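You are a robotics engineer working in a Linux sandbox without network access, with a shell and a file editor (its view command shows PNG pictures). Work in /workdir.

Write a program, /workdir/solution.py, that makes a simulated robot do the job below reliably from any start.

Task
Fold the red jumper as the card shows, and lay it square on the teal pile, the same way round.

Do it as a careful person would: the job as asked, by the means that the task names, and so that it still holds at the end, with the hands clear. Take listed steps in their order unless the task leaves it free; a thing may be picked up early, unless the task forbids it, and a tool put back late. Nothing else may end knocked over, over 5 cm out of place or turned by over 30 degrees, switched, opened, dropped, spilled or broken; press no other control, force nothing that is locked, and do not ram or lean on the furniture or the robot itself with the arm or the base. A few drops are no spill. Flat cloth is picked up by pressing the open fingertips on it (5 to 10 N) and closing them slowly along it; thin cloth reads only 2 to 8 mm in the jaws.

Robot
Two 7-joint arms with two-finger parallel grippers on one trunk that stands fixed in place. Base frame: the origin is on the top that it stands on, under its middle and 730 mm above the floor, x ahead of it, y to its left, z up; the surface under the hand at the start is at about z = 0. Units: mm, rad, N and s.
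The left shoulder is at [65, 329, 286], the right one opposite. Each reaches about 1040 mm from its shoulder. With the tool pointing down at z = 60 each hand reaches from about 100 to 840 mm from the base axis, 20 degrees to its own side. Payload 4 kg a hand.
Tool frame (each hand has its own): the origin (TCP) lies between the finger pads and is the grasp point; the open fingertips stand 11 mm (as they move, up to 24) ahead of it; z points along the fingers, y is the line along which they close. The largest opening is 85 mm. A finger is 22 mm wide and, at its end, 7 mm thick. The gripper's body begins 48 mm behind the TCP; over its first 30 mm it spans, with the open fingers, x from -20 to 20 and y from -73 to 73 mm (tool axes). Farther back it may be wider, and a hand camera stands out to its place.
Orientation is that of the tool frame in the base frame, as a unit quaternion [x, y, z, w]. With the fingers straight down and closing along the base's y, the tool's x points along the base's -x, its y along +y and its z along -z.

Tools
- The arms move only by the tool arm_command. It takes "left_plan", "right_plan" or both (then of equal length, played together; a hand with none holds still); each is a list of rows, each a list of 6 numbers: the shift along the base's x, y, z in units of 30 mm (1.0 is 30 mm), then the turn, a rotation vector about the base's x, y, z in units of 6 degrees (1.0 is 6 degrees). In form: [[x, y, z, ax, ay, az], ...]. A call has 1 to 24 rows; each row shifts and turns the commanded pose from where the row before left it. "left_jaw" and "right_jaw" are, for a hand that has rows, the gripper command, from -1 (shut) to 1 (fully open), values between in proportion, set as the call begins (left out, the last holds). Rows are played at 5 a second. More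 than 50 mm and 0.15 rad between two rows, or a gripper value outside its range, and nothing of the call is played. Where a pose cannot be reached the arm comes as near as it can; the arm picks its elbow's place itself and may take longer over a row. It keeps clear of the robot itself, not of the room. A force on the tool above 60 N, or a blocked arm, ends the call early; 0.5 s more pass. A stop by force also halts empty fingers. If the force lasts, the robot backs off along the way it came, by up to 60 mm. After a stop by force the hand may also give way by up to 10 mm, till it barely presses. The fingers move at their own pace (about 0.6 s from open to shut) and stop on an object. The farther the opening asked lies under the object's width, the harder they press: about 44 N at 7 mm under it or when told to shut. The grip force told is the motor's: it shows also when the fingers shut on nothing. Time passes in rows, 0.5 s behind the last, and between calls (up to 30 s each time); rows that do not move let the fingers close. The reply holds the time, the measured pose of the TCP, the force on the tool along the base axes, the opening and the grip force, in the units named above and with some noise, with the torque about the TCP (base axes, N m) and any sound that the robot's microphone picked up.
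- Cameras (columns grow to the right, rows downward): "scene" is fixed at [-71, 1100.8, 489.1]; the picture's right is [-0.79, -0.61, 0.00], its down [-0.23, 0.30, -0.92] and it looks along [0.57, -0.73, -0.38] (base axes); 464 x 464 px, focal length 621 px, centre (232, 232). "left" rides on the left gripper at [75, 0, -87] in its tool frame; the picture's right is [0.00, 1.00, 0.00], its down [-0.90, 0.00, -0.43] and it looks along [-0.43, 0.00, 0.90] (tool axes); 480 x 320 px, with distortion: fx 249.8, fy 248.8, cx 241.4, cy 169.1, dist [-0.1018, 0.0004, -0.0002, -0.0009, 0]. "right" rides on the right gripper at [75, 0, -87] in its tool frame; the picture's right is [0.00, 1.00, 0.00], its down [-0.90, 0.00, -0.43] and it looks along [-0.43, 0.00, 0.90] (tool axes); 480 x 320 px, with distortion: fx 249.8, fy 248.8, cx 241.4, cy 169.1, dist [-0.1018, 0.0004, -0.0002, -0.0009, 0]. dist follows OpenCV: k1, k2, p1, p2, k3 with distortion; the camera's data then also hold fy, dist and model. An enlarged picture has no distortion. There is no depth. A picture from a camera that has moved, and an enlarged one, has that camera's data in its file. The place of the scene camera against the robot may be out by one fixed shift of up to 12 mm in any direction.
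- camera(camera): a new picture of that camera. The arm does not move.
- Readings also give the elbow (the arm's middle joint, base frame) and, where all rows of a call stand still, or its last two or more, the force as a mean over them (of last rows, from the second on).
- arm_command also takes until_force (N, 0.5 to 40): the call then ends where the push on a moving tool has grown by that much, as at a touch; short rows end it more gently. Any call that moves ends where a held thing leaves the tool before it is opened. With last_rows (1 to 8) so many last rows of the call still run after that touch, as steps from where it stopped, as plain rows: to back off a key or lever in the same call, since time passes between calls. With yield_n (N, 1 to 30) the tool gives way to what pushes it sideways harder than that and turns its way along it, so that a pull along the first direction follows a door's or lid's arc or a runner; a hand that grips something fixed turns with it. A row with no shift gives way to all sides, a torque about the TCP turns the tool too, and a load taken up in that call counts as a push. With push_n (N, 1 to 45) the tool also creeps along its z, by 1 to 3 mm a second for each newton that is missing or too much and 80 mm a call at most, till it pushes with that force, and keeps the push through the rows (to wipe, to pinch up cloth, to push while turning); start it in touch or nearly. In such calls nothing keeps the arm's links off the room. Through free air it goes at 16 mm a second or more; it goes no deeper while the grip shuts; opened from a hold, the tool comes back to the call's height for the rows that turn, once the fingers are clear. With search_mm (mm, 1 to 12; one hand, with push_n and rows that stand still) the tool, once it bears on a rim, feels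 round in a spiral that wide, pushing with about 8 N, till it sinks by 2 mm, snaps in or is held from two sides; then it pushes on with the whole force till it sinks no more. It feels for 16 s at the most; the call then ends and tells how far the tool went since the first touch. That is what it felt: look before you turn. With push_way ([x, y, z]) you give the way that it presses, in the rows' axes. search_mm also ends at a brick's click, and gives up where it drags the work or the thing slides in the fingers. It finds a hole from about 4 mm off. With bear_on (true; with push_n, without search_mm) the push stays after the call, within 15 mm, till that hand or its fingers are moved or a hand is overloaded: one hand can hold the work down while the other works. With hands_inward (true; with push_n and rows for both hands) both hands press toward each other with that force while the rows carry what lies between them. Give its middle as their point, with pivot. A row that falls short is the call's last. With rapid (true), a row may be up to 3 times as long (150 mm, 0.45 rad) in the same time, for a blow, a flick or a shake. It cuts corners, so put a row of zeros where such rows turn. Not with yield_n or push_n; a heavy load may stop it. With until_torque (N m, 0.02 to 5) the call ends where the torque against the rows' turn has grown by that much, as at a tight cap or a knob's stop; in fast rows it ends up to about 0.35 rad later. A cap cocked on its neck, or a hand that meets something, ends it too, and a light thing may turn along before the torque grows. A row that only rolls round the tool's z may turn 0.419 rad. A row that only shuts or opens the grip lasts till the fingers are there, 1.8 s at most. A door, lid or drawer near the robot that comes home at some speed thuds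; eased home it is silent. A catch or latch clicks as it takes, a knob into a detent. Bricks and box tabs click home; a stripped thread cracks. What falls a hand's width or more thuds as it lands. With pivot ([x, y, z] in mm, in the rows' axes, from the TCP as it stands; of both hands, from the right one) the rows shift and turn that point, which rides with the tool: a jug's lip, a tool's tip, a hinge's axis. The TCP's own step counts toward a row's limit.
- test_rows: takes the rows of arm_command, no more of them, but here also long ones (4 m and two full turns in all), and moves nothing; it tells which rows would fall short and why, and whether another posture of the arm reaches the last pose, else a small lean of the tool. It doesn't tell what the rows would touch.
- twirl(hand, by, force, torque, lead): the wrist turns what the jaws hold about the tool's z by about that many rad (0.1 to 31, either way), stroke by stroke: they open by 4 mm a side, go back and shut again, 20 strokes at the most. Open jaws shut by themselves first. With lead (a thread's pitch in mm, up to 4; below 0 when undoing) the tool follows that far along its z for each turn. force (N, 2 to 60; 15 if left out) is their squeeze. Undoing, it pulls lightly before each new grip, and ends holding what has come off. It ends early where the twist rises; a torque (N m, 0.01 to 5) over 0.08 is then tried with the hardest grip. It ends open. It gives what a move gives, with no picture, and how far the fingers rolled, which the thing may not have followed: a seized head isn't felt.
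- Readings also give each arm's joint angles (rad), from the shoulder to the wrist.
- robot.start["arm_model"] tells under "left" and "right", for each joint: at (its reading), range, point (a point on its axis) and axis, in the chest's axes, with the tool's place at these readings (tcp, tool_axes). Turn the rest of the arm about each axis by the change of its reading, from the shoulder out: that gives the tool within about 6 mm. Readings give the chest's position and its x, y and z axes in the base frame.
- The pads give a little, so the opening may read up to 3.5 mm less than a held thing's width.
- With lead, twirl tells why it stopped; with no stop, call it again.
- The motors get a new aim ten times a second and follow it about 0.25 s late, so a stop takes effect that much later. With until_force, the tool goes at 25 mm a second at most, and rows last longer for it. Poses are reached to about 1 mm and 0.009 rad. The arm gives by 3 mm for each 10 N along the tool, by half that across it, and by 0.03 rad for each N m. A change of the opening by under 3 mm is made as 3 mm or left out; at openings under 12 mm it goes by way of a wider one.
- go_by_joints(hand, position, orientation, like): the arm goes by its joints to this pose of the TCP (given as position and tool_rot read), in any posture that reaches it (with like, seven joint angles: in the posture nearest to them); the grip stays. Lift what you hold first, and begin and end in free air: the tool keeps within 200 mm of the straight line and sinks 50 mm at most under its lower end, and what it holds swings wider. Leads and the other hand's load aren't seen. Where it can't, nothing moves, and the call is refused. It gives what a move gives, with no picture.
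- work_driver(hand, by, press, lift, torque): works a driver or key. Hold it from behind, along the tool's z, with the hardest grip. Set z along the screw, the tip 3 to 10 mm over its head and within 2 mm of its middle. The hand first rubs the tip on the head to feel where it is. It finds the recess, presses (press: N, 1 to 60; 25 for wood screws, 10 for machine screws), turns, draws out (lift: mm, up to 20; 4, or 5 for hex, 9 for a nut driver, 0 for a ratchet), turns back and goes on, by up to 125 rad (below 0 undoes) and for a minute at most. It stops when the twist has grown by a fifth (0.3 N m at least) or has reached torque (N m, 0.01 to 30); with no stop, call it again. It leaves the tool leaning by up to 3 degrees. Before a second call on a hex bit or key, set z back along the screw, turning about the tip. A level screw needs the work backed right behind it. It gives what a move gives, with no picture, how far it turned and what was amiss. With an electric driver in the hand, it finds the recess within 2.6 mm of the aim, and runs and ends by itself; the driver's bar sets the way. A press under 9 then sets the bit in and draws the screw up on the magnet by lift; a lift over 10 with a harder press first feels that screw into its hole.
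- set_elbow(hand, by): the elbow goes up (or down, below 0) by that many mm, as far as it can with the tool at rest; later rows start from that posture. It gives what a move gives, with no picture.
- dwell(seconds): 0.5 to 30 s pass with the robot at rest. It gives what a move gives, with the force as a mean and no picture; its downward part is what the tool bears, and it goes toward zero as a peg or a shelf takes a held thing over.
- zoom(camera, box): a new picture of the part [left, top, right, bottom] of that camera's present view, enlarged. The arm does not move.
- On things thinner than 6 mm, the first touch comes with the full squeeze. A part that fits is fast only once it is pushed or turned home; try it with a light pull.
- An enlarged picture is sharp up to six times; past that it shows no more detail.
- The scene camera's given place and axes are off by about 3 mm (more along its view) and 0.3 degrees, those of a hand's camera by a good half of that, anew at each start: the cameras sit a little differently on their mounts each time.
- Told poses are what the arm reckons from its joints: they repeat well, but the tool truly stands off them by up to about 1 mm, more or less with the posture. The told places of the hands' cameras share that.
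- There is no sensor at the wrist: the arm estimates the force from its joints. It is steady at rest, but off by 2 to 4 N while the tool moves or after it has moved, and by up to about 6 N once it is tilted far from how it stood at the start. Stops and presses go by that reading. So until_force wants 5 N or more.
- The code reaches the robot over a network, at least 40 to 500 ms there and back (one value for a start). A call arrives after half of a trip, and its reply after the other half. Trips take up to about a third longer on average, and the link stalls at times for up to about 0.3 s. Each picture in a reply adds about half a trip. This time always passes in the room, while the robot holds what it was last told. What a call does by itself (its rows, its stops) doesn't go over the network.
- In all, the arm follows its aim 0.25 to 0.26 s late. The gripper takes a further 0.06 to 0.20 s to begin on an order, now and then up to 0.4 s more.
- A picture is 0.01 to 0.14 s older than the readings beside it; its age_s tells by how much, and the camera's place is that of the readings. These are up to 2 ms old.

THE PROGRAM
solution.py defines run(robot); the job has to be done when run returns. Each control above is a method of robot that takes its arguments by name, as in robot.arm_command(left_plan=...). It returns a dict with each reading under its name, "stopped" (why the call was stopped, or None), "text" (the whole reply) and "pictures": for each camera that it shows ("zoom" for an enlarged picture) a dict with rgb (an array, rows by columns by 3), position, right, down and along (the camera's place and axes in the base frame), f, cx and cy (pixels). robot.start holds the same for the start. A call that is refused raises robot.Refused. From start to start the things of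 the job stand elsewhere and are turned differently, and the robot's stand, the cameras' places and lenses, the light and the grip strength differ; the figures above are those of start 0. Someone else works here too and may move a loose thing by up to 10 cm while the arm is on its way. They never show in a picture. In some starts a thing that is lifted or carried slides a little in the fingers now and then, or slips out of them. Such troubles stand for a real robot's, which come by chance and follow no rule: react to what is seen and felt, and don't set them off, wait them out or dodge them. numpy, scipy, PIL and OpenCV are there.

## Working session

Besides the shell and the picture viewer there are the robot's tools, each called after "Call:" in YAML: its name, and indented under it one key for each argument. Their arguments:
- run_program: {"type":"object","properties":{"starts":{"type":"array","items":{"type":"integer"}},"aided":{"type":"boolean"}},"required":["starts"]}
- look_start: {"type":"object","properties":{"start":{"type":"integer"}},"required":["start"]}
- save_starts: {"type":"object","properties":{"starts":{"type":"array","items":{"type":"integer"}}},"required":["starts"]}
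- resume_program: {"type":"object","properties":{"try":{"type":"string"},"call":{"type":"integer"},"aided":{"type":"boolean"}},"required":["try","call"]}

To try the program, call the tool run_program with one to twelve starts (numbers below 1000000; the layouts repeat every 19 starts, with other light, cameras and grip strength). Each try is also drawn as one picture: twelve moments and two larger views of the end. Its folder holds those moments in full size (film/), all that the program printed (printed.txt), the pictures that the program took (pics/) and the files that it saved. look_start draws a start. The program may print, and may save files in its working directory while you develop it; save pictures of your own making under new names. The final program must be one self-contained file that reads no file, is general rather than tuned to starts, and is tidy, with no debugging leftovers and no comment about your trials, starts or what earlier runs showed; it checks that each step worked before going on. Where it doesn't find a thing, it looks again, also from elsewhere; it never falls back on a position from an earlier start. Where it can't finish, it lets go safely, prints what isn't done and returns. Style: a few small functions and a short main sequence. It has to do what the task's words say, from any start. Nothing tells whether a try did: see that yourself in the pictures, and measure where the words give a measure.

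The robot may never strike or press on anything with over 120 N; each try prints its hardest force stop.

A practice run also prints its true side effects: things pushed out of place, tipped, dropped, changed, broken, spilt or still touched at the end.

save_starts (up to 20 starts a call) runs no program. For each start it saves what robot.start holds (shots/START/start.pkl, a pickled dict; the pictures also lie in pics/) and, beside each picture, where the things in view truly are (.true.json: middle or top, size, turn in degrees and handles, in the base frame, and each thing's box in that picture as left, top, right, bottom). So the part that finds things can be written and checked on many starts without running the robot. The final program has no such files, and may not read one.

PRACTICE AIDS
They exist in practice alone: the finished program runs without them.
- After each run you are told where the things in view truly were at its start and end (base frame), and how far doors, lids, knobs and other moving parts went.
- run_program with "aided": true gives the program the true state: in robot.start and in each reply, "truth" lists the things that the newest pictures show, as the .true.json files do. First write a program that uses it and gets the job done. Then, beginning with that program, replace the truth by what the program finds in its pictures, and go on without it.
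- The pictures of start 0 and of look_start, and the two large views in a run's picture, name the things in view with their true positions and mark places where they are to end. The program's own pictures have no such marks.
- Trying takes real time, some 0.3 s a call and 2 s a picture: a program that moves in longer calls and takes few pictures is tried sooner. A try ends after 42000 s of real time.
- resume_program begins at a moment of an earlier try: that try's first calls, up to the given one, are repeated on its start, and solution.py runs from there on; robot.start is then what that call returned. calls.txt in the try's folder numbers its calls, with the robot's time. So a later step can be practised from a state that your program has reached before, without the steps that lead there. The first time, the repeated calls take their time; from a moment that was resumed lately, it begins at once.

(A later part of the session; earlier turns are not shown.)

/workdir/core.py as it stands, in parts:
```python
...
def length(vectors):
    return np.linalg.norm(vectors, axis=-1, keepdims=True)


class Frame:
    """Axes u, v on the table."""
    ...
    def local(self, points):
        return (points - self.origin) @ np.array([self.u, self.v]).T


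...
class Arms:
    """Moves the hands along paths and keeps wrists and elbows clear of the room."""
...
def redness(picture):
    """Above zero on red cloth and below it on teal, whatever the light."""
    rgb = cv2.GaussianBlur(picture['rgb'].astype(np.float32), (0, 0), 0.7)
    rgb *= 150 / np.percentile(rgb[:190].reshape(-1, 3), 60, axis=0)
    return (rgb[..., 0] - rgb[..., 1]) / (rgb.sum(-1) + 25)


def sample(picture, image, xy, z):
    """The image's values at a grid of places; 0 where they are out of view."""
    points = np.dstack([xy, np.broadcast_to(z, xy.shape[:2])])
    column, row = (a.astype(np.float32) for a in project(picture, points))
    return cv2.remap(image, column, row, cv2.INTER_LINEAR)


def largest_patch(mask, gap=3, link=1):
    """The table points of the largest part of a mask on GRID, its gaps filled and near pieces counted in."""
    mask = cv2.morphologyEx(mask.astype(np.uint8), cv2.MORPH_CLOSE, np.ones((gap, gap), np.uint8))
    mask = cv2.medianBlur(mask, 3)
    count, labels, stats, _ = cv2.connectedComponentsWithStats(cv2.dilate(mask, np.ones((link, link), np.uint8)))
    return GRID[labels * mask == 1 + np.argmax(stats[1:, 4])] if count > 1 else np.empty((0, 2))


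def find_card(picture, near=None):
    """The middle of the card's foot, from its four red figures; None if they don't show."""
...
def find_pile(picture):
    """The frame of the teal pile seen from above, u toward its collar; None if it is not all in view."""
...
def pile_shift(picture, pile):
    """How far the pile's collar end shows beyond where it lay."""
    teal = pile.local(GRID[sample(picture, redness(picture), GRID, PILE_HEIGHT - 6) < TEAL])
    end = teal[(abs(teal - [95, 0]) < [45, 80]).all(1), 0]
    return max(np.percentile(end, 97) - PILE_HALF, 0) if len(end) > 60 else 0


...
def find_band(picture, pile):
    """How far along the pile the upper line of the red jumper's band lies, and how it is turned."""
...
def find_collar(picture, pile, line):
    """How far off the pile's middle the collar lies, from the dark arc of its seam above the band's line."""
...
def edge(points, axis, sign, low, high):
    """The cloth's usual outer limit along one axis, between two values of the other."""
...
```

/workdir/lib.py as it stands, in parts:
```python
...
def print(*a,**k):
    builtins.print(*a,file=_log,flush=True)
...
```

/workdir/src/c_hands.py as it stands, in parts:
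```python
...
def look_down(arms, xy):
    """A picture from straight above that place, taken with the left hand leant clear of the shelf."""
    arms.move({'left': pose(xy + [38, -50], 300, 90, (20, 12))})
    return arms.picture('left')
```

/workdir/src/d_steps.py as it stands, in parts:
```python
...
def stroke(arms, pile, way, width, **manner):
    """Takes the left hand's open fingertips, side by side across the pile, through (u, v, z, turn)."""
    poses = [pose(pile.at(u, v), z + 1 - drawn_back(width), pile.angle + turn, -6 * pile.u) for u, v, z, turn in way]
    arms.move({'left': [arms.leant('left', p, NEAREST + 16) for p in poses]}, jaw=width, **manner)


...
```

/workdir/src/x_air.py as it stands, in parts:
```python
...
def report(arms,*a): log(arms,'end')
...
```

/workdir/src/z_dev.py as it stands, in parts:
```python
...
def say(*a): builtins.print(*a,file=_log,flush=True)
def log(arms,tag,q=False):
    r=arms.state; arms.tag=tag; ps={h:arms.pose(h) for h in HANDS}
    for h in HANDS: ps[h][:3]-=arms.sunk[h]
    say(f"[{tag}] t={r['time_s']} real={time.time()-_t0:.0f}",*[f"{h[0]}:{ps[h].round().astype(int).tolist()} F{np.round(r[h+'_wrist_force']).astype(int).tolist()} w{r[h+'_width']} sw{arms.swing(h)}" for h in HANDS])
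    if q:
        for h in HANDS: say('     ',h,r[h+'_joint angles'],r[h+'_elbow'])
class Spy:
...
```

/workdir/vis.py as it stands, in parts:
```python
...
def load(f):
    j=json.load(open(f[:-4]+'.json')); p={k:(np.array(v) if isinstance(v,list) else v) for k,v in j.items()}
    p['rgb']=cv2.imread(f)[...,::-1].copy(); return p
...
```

View /workdir/my/m.png

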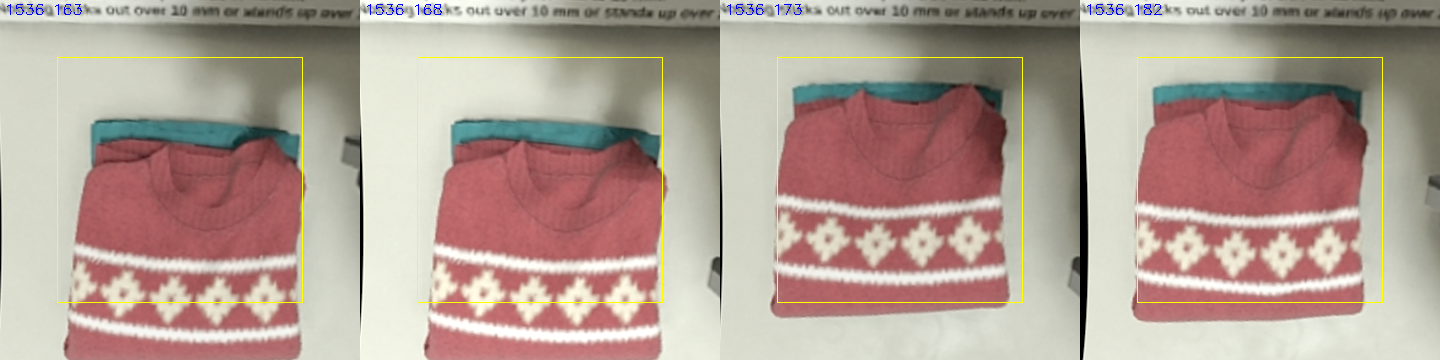

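```bash
cd /workdir && cat src/z_dev.py; for r in runs/03[1-9]_* runs/040_*; do f=$r/log.txt; [ -f $f ] || f=$r/printed.txt; if grep -q "drew" $f; then echo "== $r"; grep -E "press|drew|band" $f | cut -c1-200; fi; done | head -230
```

```text
# ================================================================ dev
import os, time, builtins, traceback
START=int(os.getcwd().split('start')[-1].split('_')[0]) if 'start' in os.getcwd() else int(os.environ.get('START',17))
_log=open('log.txt','a') if 'start' in os.getcwd() else None
_t0=time.time()
np.set_printoptions(suppress=True,precision=1,linewidth=200,legacy='1.25')
def say(*a): builtins.print(*a,file=_log,flush=True)
def log(arms,tag,q=False):
    r=arms.state; arms.tag=tag; ps={h:arms.pose(h) for h in HANDS}
    for h in HANDS: ps[h][:3]-=arms.sunk[h]
    say(f"[{tag}] t={r['time_s']} real={time.time()-_t0:.0f}",*[f"{h[0]}:{ps[h].round().astype(int).tolist()} F{np.round(r[h+'_wrist_force']).astype(int).tolist()} w{r[h+'_width']} sw{arms.swing(h)}" for h in HANDS])
    if q:
        for h in HANDS: say('     ',h,r[h+'_joint angles'],r[h+'_elbow'])
class Spy:
    def __init__(s,robot): s.r=robot; s.start=robot.start; s.Refused=robot.Refused; s.known={}; s.n=0
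    def __getattr__(s,name):
        def call(**kw):
            try: r=getattr(s.r,name)(**kw)
            except s.Refused as e: say('   REFUSED',name,e); raise
            for t in r.get('truth',[]): s.known[t['name']+(' top' if t['centre'][2]>30 and 'teal' in t['name'] else '')]=t
            bad=[f'{k}: {v}' for k,v in r.items() if 'out of reach' in k]
            if r.get('stopped') or (bad and name!='set_elbow'): say('   TROUBLE',name,r.get('stopped'),bad,[(r[h+'_position'],r[h+'_joint angles'],r[h+'_elbow']) for h in HANDS])
            return r
        return call
def show_truth(arms):
    t=arms.robot.known.get('red jumper')
    if t: say('    truth',*[f"{k}={np.array(t[k]).astype(int).tolist()}" for k in ('centre','own_corners','neck','top_z') if k in t],t.get('lies_open'))
def snap(arms,*cams):
    for c in cams: arms.picture(c)
def widths(q):
    out=[]
    for u in (30,55,100,160,220,280,340):
        try: out.append(f'{u}:{edge(q,1,1,u-8,u+8):.0f}/{edge(q,1,-1,u-8,u+8):.0f}')
        except Trouble: pass
    return ' '.join(out)+f' ends {q[:,0].min():.0f} {q[:,0].max():.0f}'
def report(arms,pile,picture,last=False):
    q=pile.local(largest_patch(sample(picture,redness(picture),GRID,76)>RED,15)); log(arms,'end')
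    t=arms.robot.known.get('red jumper'); more=''
    if t: more=f"neck {pile.local(np.array(t['neck'][:2]))} z{t['neck'][2]} top {t['top_z']} cz {t['centre'][2]}"
    say('RESULT u',*[f'{edge(q,0,k,-70,70):.0f}' for k in (-1,1)],'v',*[f'{edge(q,1,k,-70,70):.0f}' for k in (-1,1)],'box',q.min(0),q.max(0),more,'pile',*pile.origin.round(),round(pile.angle))
    if t: say('    corners',pile.local(np.array(t['corners'])[:,:2]).round().tolist())
    if last:
        for n,t in arms.robot.known.items():
            if 'jumper' in n: say('    FINAL',n,{k:v for k,v in t.items() if k not in ('box',)})
        say('misfit',misfit(picture,pile))
        arms.move({'left':pose(pile.at(-10,170),100,pile.angle+90,-50*pile.v)},jaw=85); arms.picture('left'); arms.picture('scene')
_run=run
def run(robot):
    try: _run(robot)
    except Exception: say(traceback.format_exc())
== runs/031_start570
    band -5 6
[press] t=337.0 real=4300 l:[307, 620, 47, 21, -6, -2] F[0, -1, 9] w85.5 sw-4 r:[374, 181, 153, 45, 0, 0] F[2, -1, 0] w28.1 sw10
[drew] t=338.3 real=4356 l:[329, 627, 46, 16, -6, -2] F[-2, 1, 4] w85.3 sw-4 r:[374, 181, 153, 45, 0, 0] F[2, -1, 0] w28.1 sw10
    band 6 6
[press] t=345.5 real=4434 l:[319, 623, 46, 22, -5, -2] F[0, 1, 7] w85.5 sw-5 r:[374, 181, 153, 45, 0, 0] F[1, -1, 0] w28.1 sw10
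[drew] t=346.3 real=4468 l:[328, 627, 46, 16, -6, -2] F[-2, 0, 6] w85.3 sw-5 r:[374, 181, 153, 45, 0, 0] F[1, -1, 0] w28.1 sw10
    band 7 5
== runs/031_start571
    band 3 5
[press] t=333.5 real=4537 l:[357, 669, 47, 42, -5, -4] F[1, -1, 7] w85.7 sw6 r:[421, 218, 138, 45, -1, 0] F[2, 0, 0] w28.3 sw1
[drew] t=334.5 real=4585 l:[366, 677, 46, 38, -5, -4] F[-3, -2, 7] w85.7 sw8 r:[421, 218, 138, 45, -1, 0] F[2, 0, 0] w28.3 sw1
    band 5 5
[press] t=340.6 real=4682 l:[358, 670, 47, 42, -5, -4] F[0, -1, 6] w85.7 sw7 r:[421, 218, 138, 45, -1, 0] F[1, 0, 0] w28.3 sw1
[drew] t=341.6 real=4733 l:[365, 676, 46, 38, -5, -4] F[-2, -3, 7] w85.7 sw8 r:[421, 218, 138, 45, -1, 0] F[1, 0, 0] w28.3 sw1
    band 9 4
== runs/031_start575
    band -2 2
[press] t=395.4 real=5205 l:[307, 352, 46, 21, -6, -2] F[0, -1, 8] w85.7 sw-1 r:[371, -87, 156, 45, 0, 0] F[-1, 0, 2] w28.0 sw18
[drew] t=396.6 real=5251 l:[324, 358, 45, 20, -6, -2] F[-3, -2, 6] w85.7 sw-1 r:[371, -87, 156, 45, 0, 0] F[-1, 0, 2] w28.0 sw18
    band 9 1
== runs/031_start579
    band 7 1
[press] t=395.1 real=4935 l:[361, 686, 46, 10, -6, -1] F[1, 0, 5] w85.2 sw20 r:[425, 246, 141, 45, 0, 0] F[-1, 1, 0] w27.6 sw-11
[drew] t=396.0 real=4969 l:[369, 688, 46, 9, -6, -1] F[-3, 0, 3] w85.2 sw21 r:[425, 246, 141, 45, 0, 0] F[-2, 1, 0] w27.6 sw-11
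    band 10 3
== runs/031_start580
    band -32 0
[press] t=544.4 real=6026 l:[224, 651, 47, -31, -5, 4] F[0, 2, 6] w86.0 sw-4 r:[327, 212, 155, 45, 0, 0] F[-2, -2, -1] w28.1 sw12
[drew] t=546.3 real=6075 l:[269, 621, 44, -30, -5, 3] F[-2, 3, 1] w85.2 sw-5 r:[327, 212, 155, 45, 0, 0] F[-2, -2, -1] w28.1 sw12
    band 4 -2
[press] t=556.5 real=6140 l:[255, 630, 46, -33, -5, 3] F[-1, -1, 1] w85.7 sw-6 r:[327, 212, 155, 45, 0, 0] F[-2, -2, -1] w28.1 sw12
[drew] t=557.7 real=6174 l:[265, 623, 45, -31, -5, 3] F[-4, 2, 2] w85.2 sw-6 r:[327, 212, 155, 45, 0, 0] F[-2, -2, -1] w28.1 sw12
    band 4 -2
[press] t=568.0 real=6233 l:[254, 630, 46, -34, -5, 3] F[-2, 0, 3] w85.7 sw-7 r:[327, 212, 155, 45, 0, 0] F[-2, -2, -1] w28.1 sw12
[drew] t=569.2 real=6268 l:[265, 624, 45, -31, -5, 3] F[-2, 2, 2] w85.2 sw-7 r:[327, 212, 155, 45, 0, 0] F[-2, -2, -1] w28.1 sw12
== runs/031_start584
    band -29 1
[press] t=445.6 real=5580 l:[272, 647, 47, -31, -5, 3] F[-2, 1, 9] w85.6 sw9 r:[375, 212, 155, 45, 0, 0] F[0, 1, -1] w27.5 sw13
[drew] t=447.6 real=5644 l:[315, 621, 45, -31, -5, 4] F[-2, 2, 2] w85.6 sw10 r:[375, 212, 155, 45, 0, 0] F[0, 1, -1] w27.5 sw13
    band 7 0
== runs/031_start587
    band -32 6
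[press] t=338.6 real=4451 l:[320, 692, 48, -19, -5, 3] F[-1, 1, 8] w86.0 sw18 r:[423, 256, 156, 45, 0, 0] F[-1, -2, -1] w28.0 sw14
[drew] t=340.3 real=4528 l:[367, 669, 45, -25, -6, 2] F[-2, 1, 3] w85.2 sw21 r:[423, 256, 156, 45, 0, 0] F[-1, -2, -1] w28.0 sw14
    band 6 2
[press] t=349.8 real=4618 l:[354, 675, 46, -23, -6, 3] F[1, 1, 4] w85.2 sw19 r:[423, 256, 156, 45, 0, 0] F[-1, -1, -1] w28.0 sw14
[drew] t=350.7 real=4656 l:[362, 672, 45, -25, -5, 2] F[-1, 3, 2] w85.2 sw19 r:[423, 256, 156, 45, 0, 0] F[-1, -1, -1] w28.0 sw14
    band 6 3
[press] t=360.5 real=4754 l:[354, 675, 46, -22, -5, 2] F[-1, 1, 3] w85.2 sw18 r:[423, 256, 156, 45, 0, 0] F[-1, -2, -2] w28.0 sw14
[drew] t=361.4 real=4790 l:[361, 671, 45, -25, -6, 3] F[-3, 2, 3] w85.2 sw19 r:[423, 256, 156, 45, 0, 0] F[-1, -2, -2] w28.0 sw14
== runs/031_start599
    band -37 -1
[press] t=544.3 real=6402 l:[219, 655, 46, -33, -5, 3] F[-1, -2, 7] w85.7 sw-1 r:[323, 216, 157, 45, 0, 0] F[0, -2, 0] w28.4 sw12
[drew] t=546.2 real=6450 l:[270, 623, 45, -32, -5, 3] F[-3, 0, 3] w85.2 sw-1 r:[323, 216, 157, 45, 0, 0] F[0, -2, 0] w28.4 sw12
    band 8 -4
== runs/031_start602
    band -20 8
[press] t=354.5 real=4675 l:[335, 645, 48, 8, -6, 0] F[-2, 0, 11] w85.6 sw20 r:[422, 212, 155, 45, 0, 0] F[1, 1, -3] w28.4 sw6
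[drew] t=356.1 real=4746 l:[374, 646, 45, 0, -6, 0] F[-2, 2, 6] w85.6 sw22 r:[422, 212, 155, 45, 0, 0] F[1, 1, -3] w28.4 sw6
    band 2 6
[press] t=364.3 real=4830 l:[357, 645, 46, 6, -6, 0] F[1, 0, 8] w85.6 sw21 r:[422, 212, 155, 45, 0, 0] F[1, 1, -3] w28.4 sw6
[drew] t=365.5 real=4876 l:[371, 646, 45, 0, -6, 0] F[-2, 0, 6] w85.6 sw22 r:[422, 212, 155, 45, 0, 0] F[1, 1, -3] w28.4 sw6
    band 5 5
[press] t=373.7 real=4963 l:[360, 646, 46, 6, -6, 0] F[-2, 0, 5] w85.3 sw22 r:[422, 212, 155, 45, 0, 0] F[1, 1, -3] w28.4 sw6
[drew] t=374.6 real=5000 l:[370, 646, 46, 0, -6, 0] F[-4, 1, 6] w85.6 sw23 r:[422, 212, 155, 45, 0, 0] F[1, 1, -2] w28.4 sw6
== runs/031_start603
    band -4 3
[press] t=405.0 real=5107 l:[296, 630, 46, -29, -5, 3] F[0, 0, 7] w85.2 sw4 r:[379, 209, 155, 45, 0, 0] F[1, 0, -1] w27.6 sw15
[drew] t=406.4 real=5159 l:[314, 619, 45, -32, -5, 3] F[-1, 2, 3] w85.2 sw4 r:[379, 209, 155, 45, 0, 0] F[1, 0, -1] w27.6 sw15
    band 7 2
[press] t=417.0 real=5252 l:[304, 625, 46, -30, -5, 3] F[-1, 1, 6] w85.2 sw4 r:[379, 209, 155, 45, 0, 0] F[0, 0, -1] w27.6 sw15
[drew] t=418.1 real=5287 l:[313, 620, 45, -32, -5, 3] F[-2, 2, 4] w85.2 sw4 r:[379, 209, 155, 45, 0, 0] F[1, 0, -1] w27.6 sw15
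    band 9 2
== runs/032_start610
    band -20 8 moved 0
[press] t=367.3 real=780 l:[280, 421, 44, -16, -6, 3] F[-1, -1, -1] w85.1 sw-9 r:[372, -10, 155, 45, 0, 0] F[-2, 1, -1] w27.9 sw14
[drew] t=368.9 real=781 l:[318, 405, 44, -25, -5, 3] F[0, 0, -1] w85.1 sw-9 r:[371, -10, 155, 45, 0, 0] F[-2, 1, -1] w27.9 sw14
    band 10 0 moved 0
== runs/032_start617
    band -20 8 moved 0
[press] t=396.1 real=1320 l:[335, 684, 44, 18, -6, -1] F[1, 1, 3] w85.1 sw16 r:[427, 249, 148, 45, 0, 0] F[0, 1, 0] w28.0 sw7
[drew] t=397.7 real=1321 l:[375, 691, 45, 10, -6, -1] F[-3, 0, 0] w85.1 sw18 r:[427, 249, 148, 45, 0, 0] F[0, 1, 0] w28.0 sw7
    band 10 0 moved 0
== runs/032_start618
    band -20 8 moved 1
[press] t=479.9 real=1222 l:[234, 651, 44, -25, -5, 3] F[2, 0, 0] w85.3 sw-2 r:[327, 222, 155, 45, 0, 0] F[0, 0, 1] w28.0 sw21
[drew] t=481.3 real=1223 l:[270, 628, 44, -32, -5, 3] F[2, 3, 1] w85.3 sw-1 r:[327, 222, 155, 45, 0, 0] F[0, 0, 1] w28.0 sw21
    band 10 0 moved 1
== runs/032_start620
    band -20 8 moved 0
[press] t=396.5 real=780 l:[274, 390, 44, -14, -5, 2] F[0, 2, -1] w85.1 sw-9 r:[367, -41, 155, 45, 0, 0] F[2, 0, 0] w28.1 sw11
[drew] t=398.1 real=781 l:[312, 374, 44, -21, -6, 2] F[-2, 0, -1] w85.1 sw-9 r:[367, -41, 155, 45, 0, 0] F[2, 0, 0] w28.1 sw11
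    band 10 0 moved 1
== runs/032_start632
    band -20 8 moved 0
[press] t=374.0 real=794 l:[291, 349, 45, 27, -6, -2] F[-1, -1, 2] w85.2 sw-2 r:[370, -86, 155, 45, 0, 0] F[1, 0, -1] w28.0 sw8
[drew] t=375.5 real=796 l:[330, 362, 45, 19, -5, -2] F[-1, -1, -1] w85.2 sw-1 r:[370, -87, 155, 45, 0, 0] F[1, 0, -1] w28.0 sw8
    band 10 0 moved 0
== runs/032_start634
    band -20 8 moved 0
[press] t=540.3 real=1157 l:[192, 493, 43, 16, -7, -1] F[1, 1, 0] w85.3 sw-18 r:[271, 59, 154, 45, 0, 0] F[-2, 2, 1] w28.0 sw-42
[drew] t=543.4 real=1160 l:[232, 499, 44, 9, -4, -1] F[1, 1, 0] w85.3 sw-13 r:[271, 59, 154, 45, 0, 0] F[-2, 2, 1] w28.0 sw-42
    band 10 0 moved 0
== runs/032_start637
    band -20 8 moved 0
[press] t=502.0 real=1233 l:[236, 645, 44, -24, -5, 3] F[0, 0, 1] w85.2 sw-4 r:[327, 214, 156, 45, 0, 0] F[1, 0, -1] w28.0 sw14
[drew] t=503.6 real=1234 l:[270, 623, 44, -32, -5, 3] F[2, 0, 1] w85.2 sw-3 r:[327, 214, 156, 45, 0, 0] F[1, 0, -1] w28.0 sw14
    band 10 0 moved 0
== runs/032_start645
    band -20 8 moved 0
[press] t=328.1 real=792 l:[287, 398, 45, 1, -6, 1] F[0, -1, -1] w85.1 sw-5 r:[379, -34, 155, 45, 0, 0] F[0, -1, 1] w28.0 sw10
[drew] t=329.5 real=793 l:[328, 393, 45, -7, -6, 1] F[-1, 0, -1] w85.1 sw-5 r:[379, -34, 155, 45, 0, 0] F[0, -1, 1] w28.0 sw10
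    band 10 0 moved 0
== runs/033_start691
    band -20 8 moved 0
[press] t=583.8 real=1077 l:[191, 492, 44, 16, -10, -2] F[1, -1, -1] w85.3 sw-20 r:[270, 60, 155, 45, 0, 0] F[-2, 0, -2] w28.1 sw-40
[drew] t=587.6 real=1079 l:[231, 498, 44, 8, -4, -1] F[0, 0, -2] w85.3 sw-12 r:[270, 60, 155, 45, 0, 0] F[-2, 0, -2] w28.1 sw-40
    band 10 0 moved 0
== runs/033_start694
    band -20 8 moved 0
[press] t=557.5 real=1093 l:[230, 644, 45, -24, -5, 3] F[-2, 0, 0] w85.1 sw-5 r:[323, 216, 155, 45, 0, 0] F[-1, 0, 2] w27.9 sw14
[drew] t=559.3 real=1094 l:[266, 622, 45, -32, -5, 3] F[-1, 0, 0] w85.1 sw-4 r:[323, 216, 155, 45, 0, 0] F[-1, 0, 2] w27.9 sw15
    band 10 0 moved 0
== runs/033_start710
    band -20 8 moved 0
[press] t=553.8 real=963 l:[191, 498, 44, 15, -10, -2] F[0, -1, 0] w85.2 sw-17 r:[272, 65, 156, 45, 0, 0] F[1, -1, 0] w28.1 sw-40
[drew] t=556.1 real=965 l:[232, 504, 44, 8, -3, -1] F[-1, 0, 0] w85.2 sw-12 r:[272, 65, 156, 45, 0, 0] F[1, -1, 0] w28.1 sw-40
    band 10 0 moved 0
== runs/033_start713
    band -20 8 moved 1
[press] t=465.5 real=938 l:[230, 646, 44, -24, -5, 3] F[0, -1, 1] w85.2 sw-4 r:[323, 218, 156, 45, 1, 0] F[1, 1, 0] w28.1 sw14
[drew] t=467.0 real=939 l:[267, 624, 44, -31, -5, 3] F[0, 0, 1] w85.2 sw-3 r:[323, 218, 156, 45, 1, 0] F[1, 1, 0] w28.1 sw14
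    band 10 0 moved 2
== runs/033_start729
    band -20 8 moved 0
[press] t=577.0 real=1056 l:[187, 497, 44, 15, -10, -2] F[2, 2, -1] w85.3 sw-15 r:[271, 65, 155, 45, 0, 0] F[0, 0, -1] w27.9 sw-41
[drew] t=579.3 real=1057 l:[228, 503, 44, 7, -4, -1] F[2, 1, 0] w85.3 sw-11 r:[271, 65, 155, 45, 0, 0] F[0, 0, -1] w27.9 sw-41
    band 10 0 moved 0
== runs/033_start748
    band -20 8 moved 0
[press] t=532.4 real=902 l:[189, 497, 44, 15, -11, -2] F[-1, 0, 0] w85.2 sw-18 r:[272, 63, 155, 45, 0, 0] F[0, 1, 2] w28.0 sw-41
[drew] t=535.5 real=904 l:[229, 503, 45, 8, -4, -1] F[-1, -1, -1] w85.2 sw-10 r:[272, 63, 155, 45, 0, 0] F[0, 1, 2] w28.0 sw-41
    band 10 0 moved 0
== runs/033_start786
    band -20 8 moved 0
[press] t=602.0 real=1084 l:[191, 489, 44, 15, -11, -3] F[-1, 1, 0] w85.1 sw16 r:[271, 55, 155, 45, 0, 0] F[0, 1, -1] w28.1 sw-41
[drew] t=603.6 real=1085 l:[232, 494, 44, 8, -5, -1] F[0, 1, -1] w85.1 sw16 r:[271, 55, 155, 45, 0, 0] F[0, 1, -1] w28.1 sw-41
    band 10 0 moved 0
== runs/033_start805
    band -20 8 moved 0
[press] t=590.2 real=1007 l:[189, 494, 44, 15, -11, -3] F[0, 0, 0] w85.1 sw-17 r:[275, 61, 156, 45, 0, 0] F[2, 2, 0] w27.9 sw-39
[drew] t=592.7 real=1008 l:[230, 500, 45, 8, -4, -1] F[0, -2, 1] w85.1 sw-12 r:[275, 61, 156, 45, 0, 0] F[2, 3, 0] w27.9 sw-39
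    band 10 0 moved 0
== runs/033_start824
    band -20 8 moved 1
[press] t=587.6 real=1039 l:[192, 496, 44, 15, -11, -3] F[0, 0, 0] w85.1 sw-19 r:[275, 63, 155, 45, 0, 0] F[1, 2, -1] w27.9 sw-41
[drew] t=591.4 real=1042 l:[234, 501, 44, 7, -3, -1] F[-4, 2, 0] w85.1 sw-9 r:[274, 63, 155, 45, 0, 0] F[1, 2, -1] w27.9 sw-41
    band 10 0 moved 1
== runs/033_start843
    band -20 8 moved 0
[press] t=538.6 real=957 l:[189, 497, 43, 15, -10, -2] F[0, -1, -2] w85.3 sw-17 r:[274, 62, 155, 45, 0, 0] F[1, -1, -1] w28.1 sw-42
[drew] t=540.7 real=958 l:[229, 501, 44, 7, -4, -1] F[0, 0, 0] w85.3 sw-13 r:[274, 62, 155, 45, 0, 0] F[1, -1, -1] w28.1 sw-42
    band 10 0 moved 0
== runs/033_start862
    band -20 8 moved 0
[press] t=570.2 real=976 l:[188, 495, 45, 15, -10, -2] F[1, 0, 0] w85.1 sw-20 r:[271, 64, 157, 46, 0, 0] F[0, 0, -3] w28.1 sw-41
[drew] t=573.6 real=978 l:[229, 500, 45, 7, -4, -1] F[0, 1, 0] w85.1 sw-12 r:[271, 63, 157, 46, 0, 0] F[0, 0, -3] w28.1 sw-41
    band 10 0 moved 0
== runs/034_start880
    band -8 3 moved 0
[press] t=313.4 real=2843 l:[342, 279, 47, 26, -5, -2] F[3, -2, 12] w86.1 sw6 r:[427, -159, 154, 45, 0, 0] F[-1, 0, 1] w28.0 sw9
[drew] t=314.7 real=2893 l:[365, 290, 45, 24, -6, -3] F[-4, -3, 10] w85.1 sw8 r:[427, -159, 154, 45, 0, 0] F[-1, 0, 1] w28.0 sw9
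    band 6 2 moved 0
[press] t=322.0 real=2968 l:[356, 285, 46, 25, -6, -2] F[-2, -1, 9] w85.6 sw8 r:[427, -159, 154, 45, 0, 0] F[-1, 0, 1] w28.0 sw9
[drew] t=322.9 real=2998 l:[365, 289, 45, 23, -6, -3] F[-5, -2, 9] w85.6 sw9 r:[427, -159, 154, 45, 0, 0] F[-1, 0, 1] w28.0 sw9
    band 8 2 moved 0
== runs/034_start885
    band -27 2 moved 1
[press] t=304.5 real=2827 l:[332, 391, 47, 0, -6, 0] F[-2, 1, 12] w85.5 sw-1 r:[424, -42, 154, 45, 0, 0] F[0, 0, -1] w28.1 sw10
[drew] t=306.0 real=2884 l:[373, 390, 45, -2, -6, 0] F[-4, 1, 10] w86.7 sw0 r:[424, -42, 154, 45, 0, 0] F[0, 0, -1] w28.1 sw10
    band 7 1 moved 20
[press] t=314.4 real=2959 l:[367, 390, 47, -1, -6, 1] F[-2, 0, 10] w85.5 sw-1 r:[424, -42, 154, 45, 0, 0] F[0, 0, -1] w28.1 sw10
[drew] t=315.5 real=2997 l:[390, 389, 46, -2, -6, 0] F[-4, 1, 7] w86.1 sw-1 r:[424, -42, 154, 45, 0, 0] F[0, 0, -1] w28.1 sw10
    band 25 -1 moved 33
[press] t=324.0 real=3053 l:[384, 390, 47, -4, -6, 1] F[-2, 1, 9] w85.5 sw-3 r:[424, -42, 154, 45, 0, 0] F[0, 0, -1] w28.1 sw10
[drew] t=324.9 real=3081 l:[393, 389, 46, -2, -6, 0] F[-3, 1, 6] w86.1 sw-3 r:[424, -42, 154, 45, 0, 0] F[0, 0, 0] w28.1 sw10
== runs/034_start889
    band -16 4 moved 1
[press] t=347.4 real=3173 l:[328, 398, 47, -14, -6, 2] F[0, -2, 12] w85.9 sw-1 r:[420, -32, 155, 45, 0, 0] F[1, -1, 1] w28.5 sw12
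[drew] t=349.1 real=3235 l:[362, 386, 45, -18, -6, 2] F[-3, -1, 9] w85.9 sw-1 r:[420, -31, 155, 45, 0, 0] F[0, -1, 1] w28.5 sw12
    band 14 4 moved 0
== runs/034_start892
    band 7 7 moved 0
[press] t=343.5 real=3249 l:[317, 394, 46, -1, -6, 0] F[-1, -2, 8] w85.6 sw-5 r:[379, -34, 155, 45, 0, 0] F[-1, -2, 0] w28.1 sw11
[drew] t=344.6 real=3280 l:[326, 393, 46, -7, -6, 1] F[-3, 1, 6] w85.6 sw-5 r:[379, -34, 155, 45, 0, 0] F[-1, -1, 0] w28.1 sw11
    band 9 4 moved 0
== runs/034_start901
    band -1 -5 moved 0
[press] t=343.1 real=3086 l:[359, 456, 47, -25, -6, 2] F[-3, -1, 6] w85.6 sw-2 r:[432, 31, 155, 45, 0, 0] F[1, 2, -2] w28.4 sw12
[drew] t=344.5 real=3126 l:[377, 450, 46, -19, -6, 2] F[-3, 2, 7] w85.6 sw-2 r:[432, 31, 155, 45, 0, 0] F[1, 1, -2] w28.4 sw12
    band 10 -1 moved 0
== runs/035_start923
    band 4 7 moved 0 collar 12
[press] t=333.9 real=3339 l:[362, 403, 46, 5, -6, 0] F[0, 0, 7] w85.7 sw1 r:[419, -40, 155, 45, 0, 0] F[1, 1, 0] w28.1 sw10
[drew] t=335.2 real=3376 l:[375, 387, 45, -2, -6, 0] F[-2, 2, 4] w85.7 sw2 r:[419, -40, 155, 45, 0, 0] F[1, 1, 0] w28.1 sw10
    band 9 1 moved 0 collar -1
== runs/035_start928
    band -13 3 moved 0 collar -3
[press] t=315.1 real=3250 l:[335, 447, 47, 4, -6, 0] F[0, 0, 8] w85.5 sw-2 r:[420, 18, 156, 45, 0, 0] F[0, 0, -1] w28.3 sw8
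[drew] t=316.6 real=3292 l:[367, 452, 45, 2, -6, 0] F[-1, 0, 4] w85.2 sw-1 r:[420, 18, 156, 45, 0, 0] F[0, 0, -1] w28.3 sw8
    band 10 2 moved 0 collar -2
== runs/035_start931
    band 5 -4 moved 0 collar -9
[press] t=368.6 real=3630 l:[317, 612, 47, 12, -6, -1] F[-3, -2, 11] w85.7 sw-5 r:[371, 179, 155, 46, 0, 0] F[1, 0, 2] w28.1 sw11
[drew] t=369.8 real=3655 l:[325, 625, 46, 16, -6, -2] F[-3, -4, 6] w86.4 sw-6 r:[372, 179, 154, 46, 0, 0] F[1, 0, 2] w28.1 sw11
    band 10 -1 moved 0 collar -1
== runs/035_start937
    band -2 5 moved 0 collar 15
[press] t=356.8 real=3533 l:[344, 299, 46, 29, -5, -2] F[0, 0, 6] w85.5 sw6 r:[432, -158, 156, 45, 0, 0] F[-1, 0, 0] w27.7 sw8
[drew] t=358.4 real=3570 l:[370, 288, 45, 24, -5, -3] F[0, 2, 1] w85.1 sw7 r:[432, -158, 156, 45, 0, 0] F[-1, 0, 0] w27.7 sw8
    band 5 2 moved 0 collar 2
[press] t=367.0 real=3610 l:[357, 289, 45, 25, -5, -3] F[1, 1, 4] w85.1 sw7 r:[432, -158, 156, 45, 0, 0] F[-1, 0, 0] w27.7 sw8
[drew] t=368.6 real=3639 l:[368, 291, 44, 24, -6, -2] F[-2, 0, 2] w85.1 sw7 r:[432, -158, 156, 45, 0, 0] F[-1, 0, 0] w27.7 sw8
    band 6 1 moved 0 collar 1
== runs/035_start941
    band 10 3 moved 0 collar 9
[press] t=475.3 real=3941 l:[263, 639, 46, -29, -5, 3] F[2, 1, 4] w85.4 sw-5 r:[324, 217, 155, 45, 0, 0] F[0, 0, 0] w27.7 sw-29
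[drew] t=476.4 real=3957 l:[262, 628, 46, -32, -5, 4] F[2, 4, 4] w86.2 sw-5 r:[324, 217, 155, 45, 0, 0] F[0, 0, 0] w27.7 sw-28
    band 12 0 moved 0 collar 2
```

```bash
cd /workdir && cat src/x_tuck.py build.sh; cat my/tops.py | head -40; ls runs/042_start1536/pics | grep -v json | tail -30; cat my/ends.txt; head -30 runs/042_start1536/calls.txt
```

```text
def run(robot):
    arms=Arms(Spy(robot)); arms.card=np.array([472.,668.]); body=Frame((261.4,29),1.536)
    try:
        points=body.local(look(arms,29))
        for hand in HANDS: points=repeat(arms,body,points,tuck_shoulder,shoulder_fault,hand)
        points=repeat(arms,body,points,fold_hem,hem_fault)
        pile=locate_pile(arms); turn_onto_pile(arms,body,points,pile); square_up(arms,pile)
    except Exception: say(traceback.format_exc())
#!/bin/sh
# build.sh final | dev [extra]
cd /workdir; cat src/a_motion.py src/b_vision.py > core.py
if [ "$1" = final ]; then cat src/a_motion.py src/b_vision.py src/c_hands.py src/d_steps.py | grep -v '# dev$' > solution.py
else cat src/a_motion.py src/b_vision.py src/c_hands.py src/d_steps.py src/z_dev.py $2 > solution.py; fi
import sys,glob; sys.path.insert(0,'/workdir'); sys.path.insert(0,'/workdir/my')
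from vis import *; from mont import mont
def pairs(run):
    fs=sorted(glob.glob(run+'/pics/*_left.png')); out=[]
    for f in fs[1:]:
        n=int(os.path.basename(f)[:3]); g=f'{run}/pics/{n+1:03d}_right.png'
        if os.path.exists(g):
            l,r=load(f),load(g)
            if l['position'][2]>330: out.append((l,r))
    return out
def both(l,r,x0=100,x1=720,y0=-400,y1=400,res=1.6,z=4):
    a=ortho(l,x0,x1,y0,y1,z,res); b=ortho(r,x0,x1,y0,y1,z,res); c=int((y1-(l['position'][1]+r['position'][1])/2)/res)
    a[:,c:]=b[:,c:]; return a
if __name__=='__main__':
    ims=[]
    for run in sys.argv[2:]:
        for l,r in pairs(run):
            im=both(l,r,res=2.0); cv2.putText(im,run.split('/')[-1],(30,14),0,0.5,(0,255,255),1); ims.append(im)
    mont(ims,'/workdir/my/m.png',int(sys.argv[1]))
000_left.png
000_right.png
000_scene.png
001_scene.png
008_scene.png
010_left.png
011_scene.png
013_left.png
014_right.png
040_left.png
042_right.png
058_left.png
059_right.png
075_left.png
076_right.png
092_left.png
093_right.png
106_left.png
107_right.png
120_left.png
121_right.png
136_left.png
137_right.png
140_scene.png
142_left.png
163_left.png
168_left.png
173_left.png
182_left.png
1520 382 626 45 288 611 -74
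1521 399 709 60 336 649 -54
1522 359 383 55 273 418 -115
1523 410 425 62 326 434 -102
1525 368 372 59 294 343 -72
1526 403 309 53 331 268 -66
1527 275 496 61 186 491 -83
1528 415 442 59 334 461 -109
1529 414 696 55 330 678 -81
1530 299 598 59 229 645 -122
1531 438 391 39 334 377 -94
1565 268 508 53 187 491 -83
1584 286 506 45 186 491 -83
1603 265 514 53 186 491 -83
1622 279 502 53 187 491 -83
1641 268 511 53 186 491 -83
1532 354 358 54 272 388 -111
1533 413 645 56 328 644 -90
1534 357 585 46 278 641 -123
1535 396 379 56 320 397 -109
1536 416 443 58 357 458 -88
1537 410 650 53 328 684 -115
1538 371 391 56 295 393 -100
1 0.0 s camera
2 1.8 s arm_command
3 14.1 s go_by_joints
4 15.7 s set_elbow
5 27.6 s go_by_joints
6 27.7 s camera
7 30.5 s arm_command
8 30.6 s camera
9 30.7 s camera
10 33.6 s arm_command
11 33.7 s camera
12 33.8 s camera
13 36.7 s go_by_joints
14 46.7 s go_by_joints
15 48.6 s arm_command
16 50.9 s arm_command
17 52.8 s arm_command
18 57.5 s arm_command
19 60.8 s arm_command
20 62.2 s dwell
21 63.2 s arm_command
22 64.6 s dwell
23 65.9 s arm_command
24 66.8 s arm_command
25 69.8 s arm_command
26 71.2 s arm_command
27 74.9 s arm_command
28 78.2 s arm_command
29 80.9 s go_by_joints
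30 83.2 s arm_command
```

```bash
cd /workdir && cat > my/frames.py <<'E'
import sys,glob; sys.path.insert(0,'/workdir'); sys.path.insert(0,'/workdir/my')
from vis import *; import core as S
for run in sys.argv[1:]:
    for f in sorted(glob.glob(run+'/pics/*_left.png')):
        p=load(f)
        try: q=S.find_pile(p)
        except Exception: q=None
        if q is not None: print(f,q.origin.round(1),round(q.angle,1),S.find_card(p))
E
python3 my/frames.py runs/042_start1536 runs/034_start885 runs/031_start599; grep -n camera runs/034_start885/calls.txt | tail -12; grep -n camera runs/031_start599/calls.txt | tail -9; grep -E "RESULT|band|FINAL" runs/034_start885/log.txt runs/031_start599/log.txt | cut -c1-250; grep -B3 -A3 "band" runs/034_start885/log.txt | grep '^\[' | cut -c1-60;  grep -B3 -A3 "band" runs/031_start599/log.txt | grep '^\[' | cut -c1-60
```

```text
runs/042_start1536/pics/010_left.png [321. 450.] 2.0 [520. 424.]
runs/042_start1536/pics/142_left.png [320.4 450. ] -0.2 [516. 428.]
115:115 239.6 s camera
117:117 242.8 s camera
128:128 269.2 s camera
130:130 275.1 s camera
132:132 280.2 s camera
137:137 290.9 s camera
141:141 300.7 s camera
146:146 310.4 s camera
151:151 320.0 s camera
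162:162 338.0 s camera
164:164 342.2 s camera
165:165 342.3 s camera
237:237 502.1 s camera
239:239 509.6 s camera
241:241 514.7 s camera
246:246 526.6 s camera
250:250 539.4 s camera
255:255 551.8 s camera
263:263 568.0 s camera
265:265 571.2 s camera
266:266 571.7 s camera
runs/034_start885/log.txt:RESULT u -105 58 v -81 73 box [-107.1  -86.1] [60.5 78. ] neck [ 46.3 -10.4] z57.0 top 101.0 cz 70.0 pile 334.0 391.0 -2
runs/034_start885/log.txt:RESULT u -103 58 v -82 74 box [-107.1  -86.1] [62. 80.] neck [52.2 -6.2] z58.0 top 99.0 cz 70.0 pile 334.0 391.0 -2
runs/034_start885/log.txt:    band -27 2 moved 1
runs/034_start885/log.txt:RESULT u -77 83 v -81 75 box [-78.1 -85.6] [92. 84.] neck [85.3 -7.9] z59.0 top 97.0 cz 69.0 pile 334.0 391.0 -2
runs/034_start885/log.txt:    band 7 1 moved 20
runs/034_start885/log.txt:RESULT u -61 99 v -80 78 box [-61.4 -85. ] [106.2  86.8] neck [102.3  -9.2] z57.0 top 97.0 cz 69.0 pile 334.0 391.0 -2
runs/034_start885/log.txt:    band 25 -1 moved 33
runs/034_start885/log.txt:RESULT u -64 99 v -78 78 box [-64.6 -82.2] [105.9  83. ] neck [103.3  -8.2] z58.0 top 93.0 cz 67.0 pile 334.0 391.0 -2
runs/031_start599/log.txt:RESULT u -110 57 v -80 79 box [-110.7  -87. ] [61.1 84.6] neck [48.3 -4.8] z62.0 top 98.0 cz 68.0 pile 230.0 648.0 -32
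runs/031_start599/log.txt:RESULT u -111 57 v -81 79 box [-110.9  -87.5] [61.5 84.5] neck [49.7 -5.2] z60.0 top 95.0 cz 68.0 pile 230.0 648.0 -32
runs/031_start599/log.txt:    band -37 -1
runs/031_start599/log.txt:RESULT u -79 85 v -82 87 box [-81.3 -84.7] [94.2 97.9] neck [91.  -5.3] z56.0 top 95.0 cz 67.0 pile 230.0 648.0 -32
runs/031_start599/log.txt:    band 8 -4
runs/031_start599/log.txt:RESULT u -82 84 v -82 85 box [-83.8 -88.5] [92.5 96.9] neck [90.2 -5.9] z57.0 top 89.0 cz 66.0 pile 230.0 648.0 -32
[end] t=300.6 real=2802 l:[372, 341, 300, 90, 20, 12] F[0, 1
[press] t=304.5 real=2827 l:[332, 391, 47, 0, -6, 0] F[-2, 1
[drew] t=306.0 real=2884 l:[373, 390, 45, -2, -6, 0] F[-4, 1
[end] t=310.3 real=2938 l:[372, 341, 301, 90, 20, 12] F[0, 1
[press] t=314.4 real=2959 l:[367, 390, 47, -1, -6, 1] F[-2, 
[drew] t=315.5 real=2997 l:[390, 389, 46, -2, -6, 0] F[-4, 1
[end] t=319.9 real=3038 l:[372, 341, 301, 90, 20, 12] F[0, 0
[press] t=324.0 real=3053 l:[384, 390, 47, -4, -6, 1] F[-2, 
[drew] t=324.9 real=3081 l:[393, 389, 46, -2, -6, 0] F[-3, 1
[pat] t=328.9 real=3150 l:[281, 441, 61, -3, -6, 0] F[0, 0, 
[end] t=539.1 real=6381 l:[268, 597, 300, 90, 20, 12] F[-1, 
[press] t=544.3 real=6402 l:[219, 655, 46, -33, -5, 3] F[-1,
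[drew] t=546.2 real=6450 l:[270, 623, 45, -32, -5, 3] F[-3, 
[end] t=551.5 real=6494 l:[268, 597, 301, 90, 20, 12] F[1, -
[pat] t=557.9 real=6514 l:[208, 718, 63, -32, -5, 3] F[0, -3
[pat] t=562.3 real=6570 l:[157, 637, 61, -32, -5, 3] F[-1, -
[end] t=567.7 real=6610 l:[267, 597, 300, 90, 20, 12] F[-2, 
```

```bash
cd /workdir && cat > my/stages.py <<'E'
"""stages.py prefix..: look-down pictures after the placement, in the pile frame the program measured"""
import sys,glob; sys.path.insert(0,'/workdir'); sys.path.insert(0,'/workdir/my')
from vis import *; import core as S
for pre in sys.argv[1:]:
  for run in sorted(glob.glob(f'/workdir/runs/{pre}*')):
    fs=sorted(glob.glob(run+'/pics/*_left.png'))[-11:]; pile=None; out=[]
    for f in fs:
        p=load(f)
        if not (380<p['position'][2]<440): continue
        try: q=S.find_pile(p)
        except Exception: q=None
        red=S.sample(p,S.redness(p),S.GRID,76)>S.RED
        if q is not None and (pile is None or not out) and red[(abs(q.local(S.GRID))<60).all(-1)].mean()<0.2: pile=q; continue
        if pile is None or S.length(np.array(p['position'][:2])-pile.origin)>60: continue
        try:
            q=pile.local(S.largest_patch(red,15)); e=[round(S.edge(q,a,k,-70,70)) for a in (0,1) for k in (-1,1)]
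            out.append(f"[{e[0]} {S.find_band(p,pile)[0]:.0f} {e[1]} m{S.pile_shift(p,pile):.0f}]")
        except Exception: pass
    if out: s=int(run.split('start')[-1].split('_')[0]); print(run.split('/')[-1],f'L{s%19}',round(pile.angle),*out,'v',e[2:])
E
python3 my/stages.py 035 036 039 041 042
```

```text
039_start1299 L7 8 [-101 -16 64 m0] [-90 4 79 m0] [-89 7 80 m0] [-91 6 79 m0] v [-85, 86]
039_start1337 L7 8 [-103 -23 59 m0] [-95 -6 76 m0] [-85 8 87 m0] [-87 7 86 m0] v [-81, 89]
039_start1344 L14 -33 [-63 19 94 m0] [-37 44 98 m0] [-37 47 100 m0] [-43 47 98 m0] [-44 50 94 m0] v [-99, 69]
039_start1356 L7 7 [-85 -4 79 m0] [-75 13 87 m0] [-81 11 86 m0] v [-78, 83]
039_start1359 L10 -32 [-86 -6 74 m0] [-69 28 92 m0] [-69 27 93 m0] [-73 25 93 m0] v [-85, 87]
039_start1375 L7 8 [-97 -16 65 m1] [-90 -1 76 m1] [-82 10 85 m0] [-85 9 84 m0] v [-85, 80]
039_start1413 L7 8 [-99 -12 61 m0] [-99 -9 64 m0] [-89 7 81 m0] [-91 6 80 m0] v [-82, 89]
039_start1432 L7 8 [-90 -0 78 m0] [-71 29 93 m0] [-76 25 92 m0] v [-87, 83]
041_start1520 L0 16 [-102 -26 63 m1] [-75 25 89 m0] [-80 22 89 m0] v [-76, 79]
041_start1521 L1 36 [-77 2 81 m1] [-74 10 86 m0] [-77 8 85 m0] v [-82, 89]
041_start1522 L2 -25 [-81 -2 87 m0] [-74 14 90 m0] [-77 12 89 m0] v [-78, 84]
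041_start1523 L3 -12 [-82 -14 64 m0] [-73 9 83 m0] [-76 6 81 m0] v [-81, 81]
041_start1525 L5 19 [-90 -20 64 m0] [-83 -4 73 m0] [-74 8 83 m0] [-79 5 83 m0] v [-93, 85]
041_start1526 L6 24 [-103 -24 56 m0] [-103 -22 57 m0] [-87 4 78 m0] [-86 5 79 m0] [-89 4 79 m0] v [-91, 82]
041_start1527 L7 8 [-89 12 82 m0] [-87 13 87 m0] [-89 11 86 m0] v [-100, 89]
041_start1528 L8 -19 [-85 -14 73 m1] [-77 5 80 m0] [-75 6 82 m0] [-79 4 82 m0] v [-80, 83]
041_start1529 L9 10 [-94 -17 73 m0] [-86 -2 78 m0] [-81 8 82 m0] [-84 5 81 m0] v [-72, 84]
041_start1530 L10 -32 [-91 -23 82 m0] [-83 -2 84 m0] [-80 6 84 m0] [-78 7 85 m0] [-82 5 84 m0] v [-81, 96]
041_start1531 L11 -2 [-90 -6 75 m0] [-72 30 93 m0] [-74 26 94 m0] [-77 24 94 m0] v [-94, 76]
042_start1532 L12 -21 [-93 -19 71 m1] [-84 2 80 m0] [-79 10 86 m0] [-83 8 84 m0] v [-87, 78]
042_start1533 L13 1 [-96 -23 75 m1] [-81 8 82 m0] [-85 6 82 m0] v [-74, 87]
042_start1534 L14 -32 [-97 -20 73 m0] [-74 22 90 m0] [-79 18 89 m0] v [-83, 78]
042_start1535 L15 -19 [-85 -8 76 m2] [-85 -6 76 m1] [-77 8 81 m0] [-81 4 80 m0] v [-82, 86]
042_start1536 L16 0 [-97 -20 64 m2] [-97 -20 63 m2] [-61 19 96 m34] [-65 13 94 m34] v [-67, 95]
042_start1537 L17 -25 [-89 -10 68 m0] [-81 6 81 m0] [-78 10 85 m0] [-81 9 85 m0] v [-89, 78]
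042_start1538 L18 -7 [-94 -12 68 m0] [-92 -10 69 m0] [-76 13 87 m0] [-79 10 84 m0] v [-83, 87]
042_start1565 L7 8 [-92 -4 69 m1] [-92 -3 69 m1] [-87 6 79 m0] [-87 6 80 m0] [-87 7 80 m0] v [-74, 89]
042_start1584 L7 8 [-99 -16 72 m1] [-83 18 94 m0] [-86 17 94 m0] v [-84, 79]
042_start1603 L7 8 [-105 -11 65 m2] [-104 -1 78 m2] [-104 -1 79 m2] [-104 -1 79 m1] [-105 -2 79 m1] v [-76, 99]
042_start1622 L7 8 [-108 -24 55 m0] [-95 5 81 m0] [-94 9 85 m0] [-95 7 84 m0] v [-91, 88]
042_start1641 L7 7 [-105 -25 58 m2] [-98 -10 71 m2] [-94 -1 78 m1] [-93 1 80 m1] [-93 2 82 m1] v [-91, 89]
```

```bash
cd /workdir && cat > src/x_draw.py <<'E'
def run(robot):
    arms=Arms(Spy(robot)); arms.card=np.array([516.,428.]); pile=Frame((320.4,450),-0.2)
    try:
        for z in (60.5,59.5,58.5,57.5,56.5,None):
            picture=look_down(arms,pile.origin); report(arms,pile,picture)
            (line,skew),moved=find_band(picture,pile),pile_shift(picture,pile); off=find_collar(picture,pile,line)
            say('    band',round(line),round(skew),'moved',round(moved),'collar',off,'next z',z)
            if z is None or line-moved>8: break
            start=line+25
            stroke(arms,pile,[(start,off,q,0) for q in (150,z,z)],85,pressing=True); log(arms,'press'); say(arms.sunk['left'])
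            stroke(arms,pile,[(start+22,0.5*off,z,0)],85,step=12,pressing=True); log(arms,'drew'); say(arms.sunk['left'])
            stroke(arms,pile,[(start+22,0.5*off,140,0)],85)
    except Exception: say(traceback.format_exc())
E
./build.sh dev src/x_draw.py
```

```text
(no output)
```

Call:
resume_program:
  try: "042_start1536"
  call: 136
  aided: true

```text
start 1536: the program ran to its end; ended at 320 s after 17 calls; force stops 0; side effects: none; picture: runs/043_start1536/film.png
truly, at the start (base frame, mm): red jumper middle [496.0, 22.0, 24.0], its own corners (two of the hem, then the upper outer ends) [[505.0, 119.0, 5.0], [588.0, -60.0, 3.0], [522.0, -19.0, 9.0], [442.0, 15.0, 3.0]], the middle of its top edge [560.0, 49.0, 1.0], 20% lying open; folding card middle [605.0, 427.0, 133.0], turned -89.0 degrees; folded teal jumper middle [323.0, 444.0, 38.0], turned -90.0 degrees
truly, at the end (base frame, mm): red jumper middle [300.0, 447.0, 68.0], its own corners (two of the hem, then the upper outer ends) [[262.0, 428.0, 75.0], [287.0, 444.0, 71.0], [359.0, 429.0, 59.0], [355.0, 487.0, 61.0]], the middle of its top edge [408.0, 440.0, 53.0], 21% lying open; folded teal jumper middle [327.0, 445.0, 38.0], turned -87.0 degrees; folded teal jumper middle [332.0, 453.0, 13.0], turned -90.0 degrees; folding card middle [605.0, 427.0, 133.0], turned -89.0 degrees
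```

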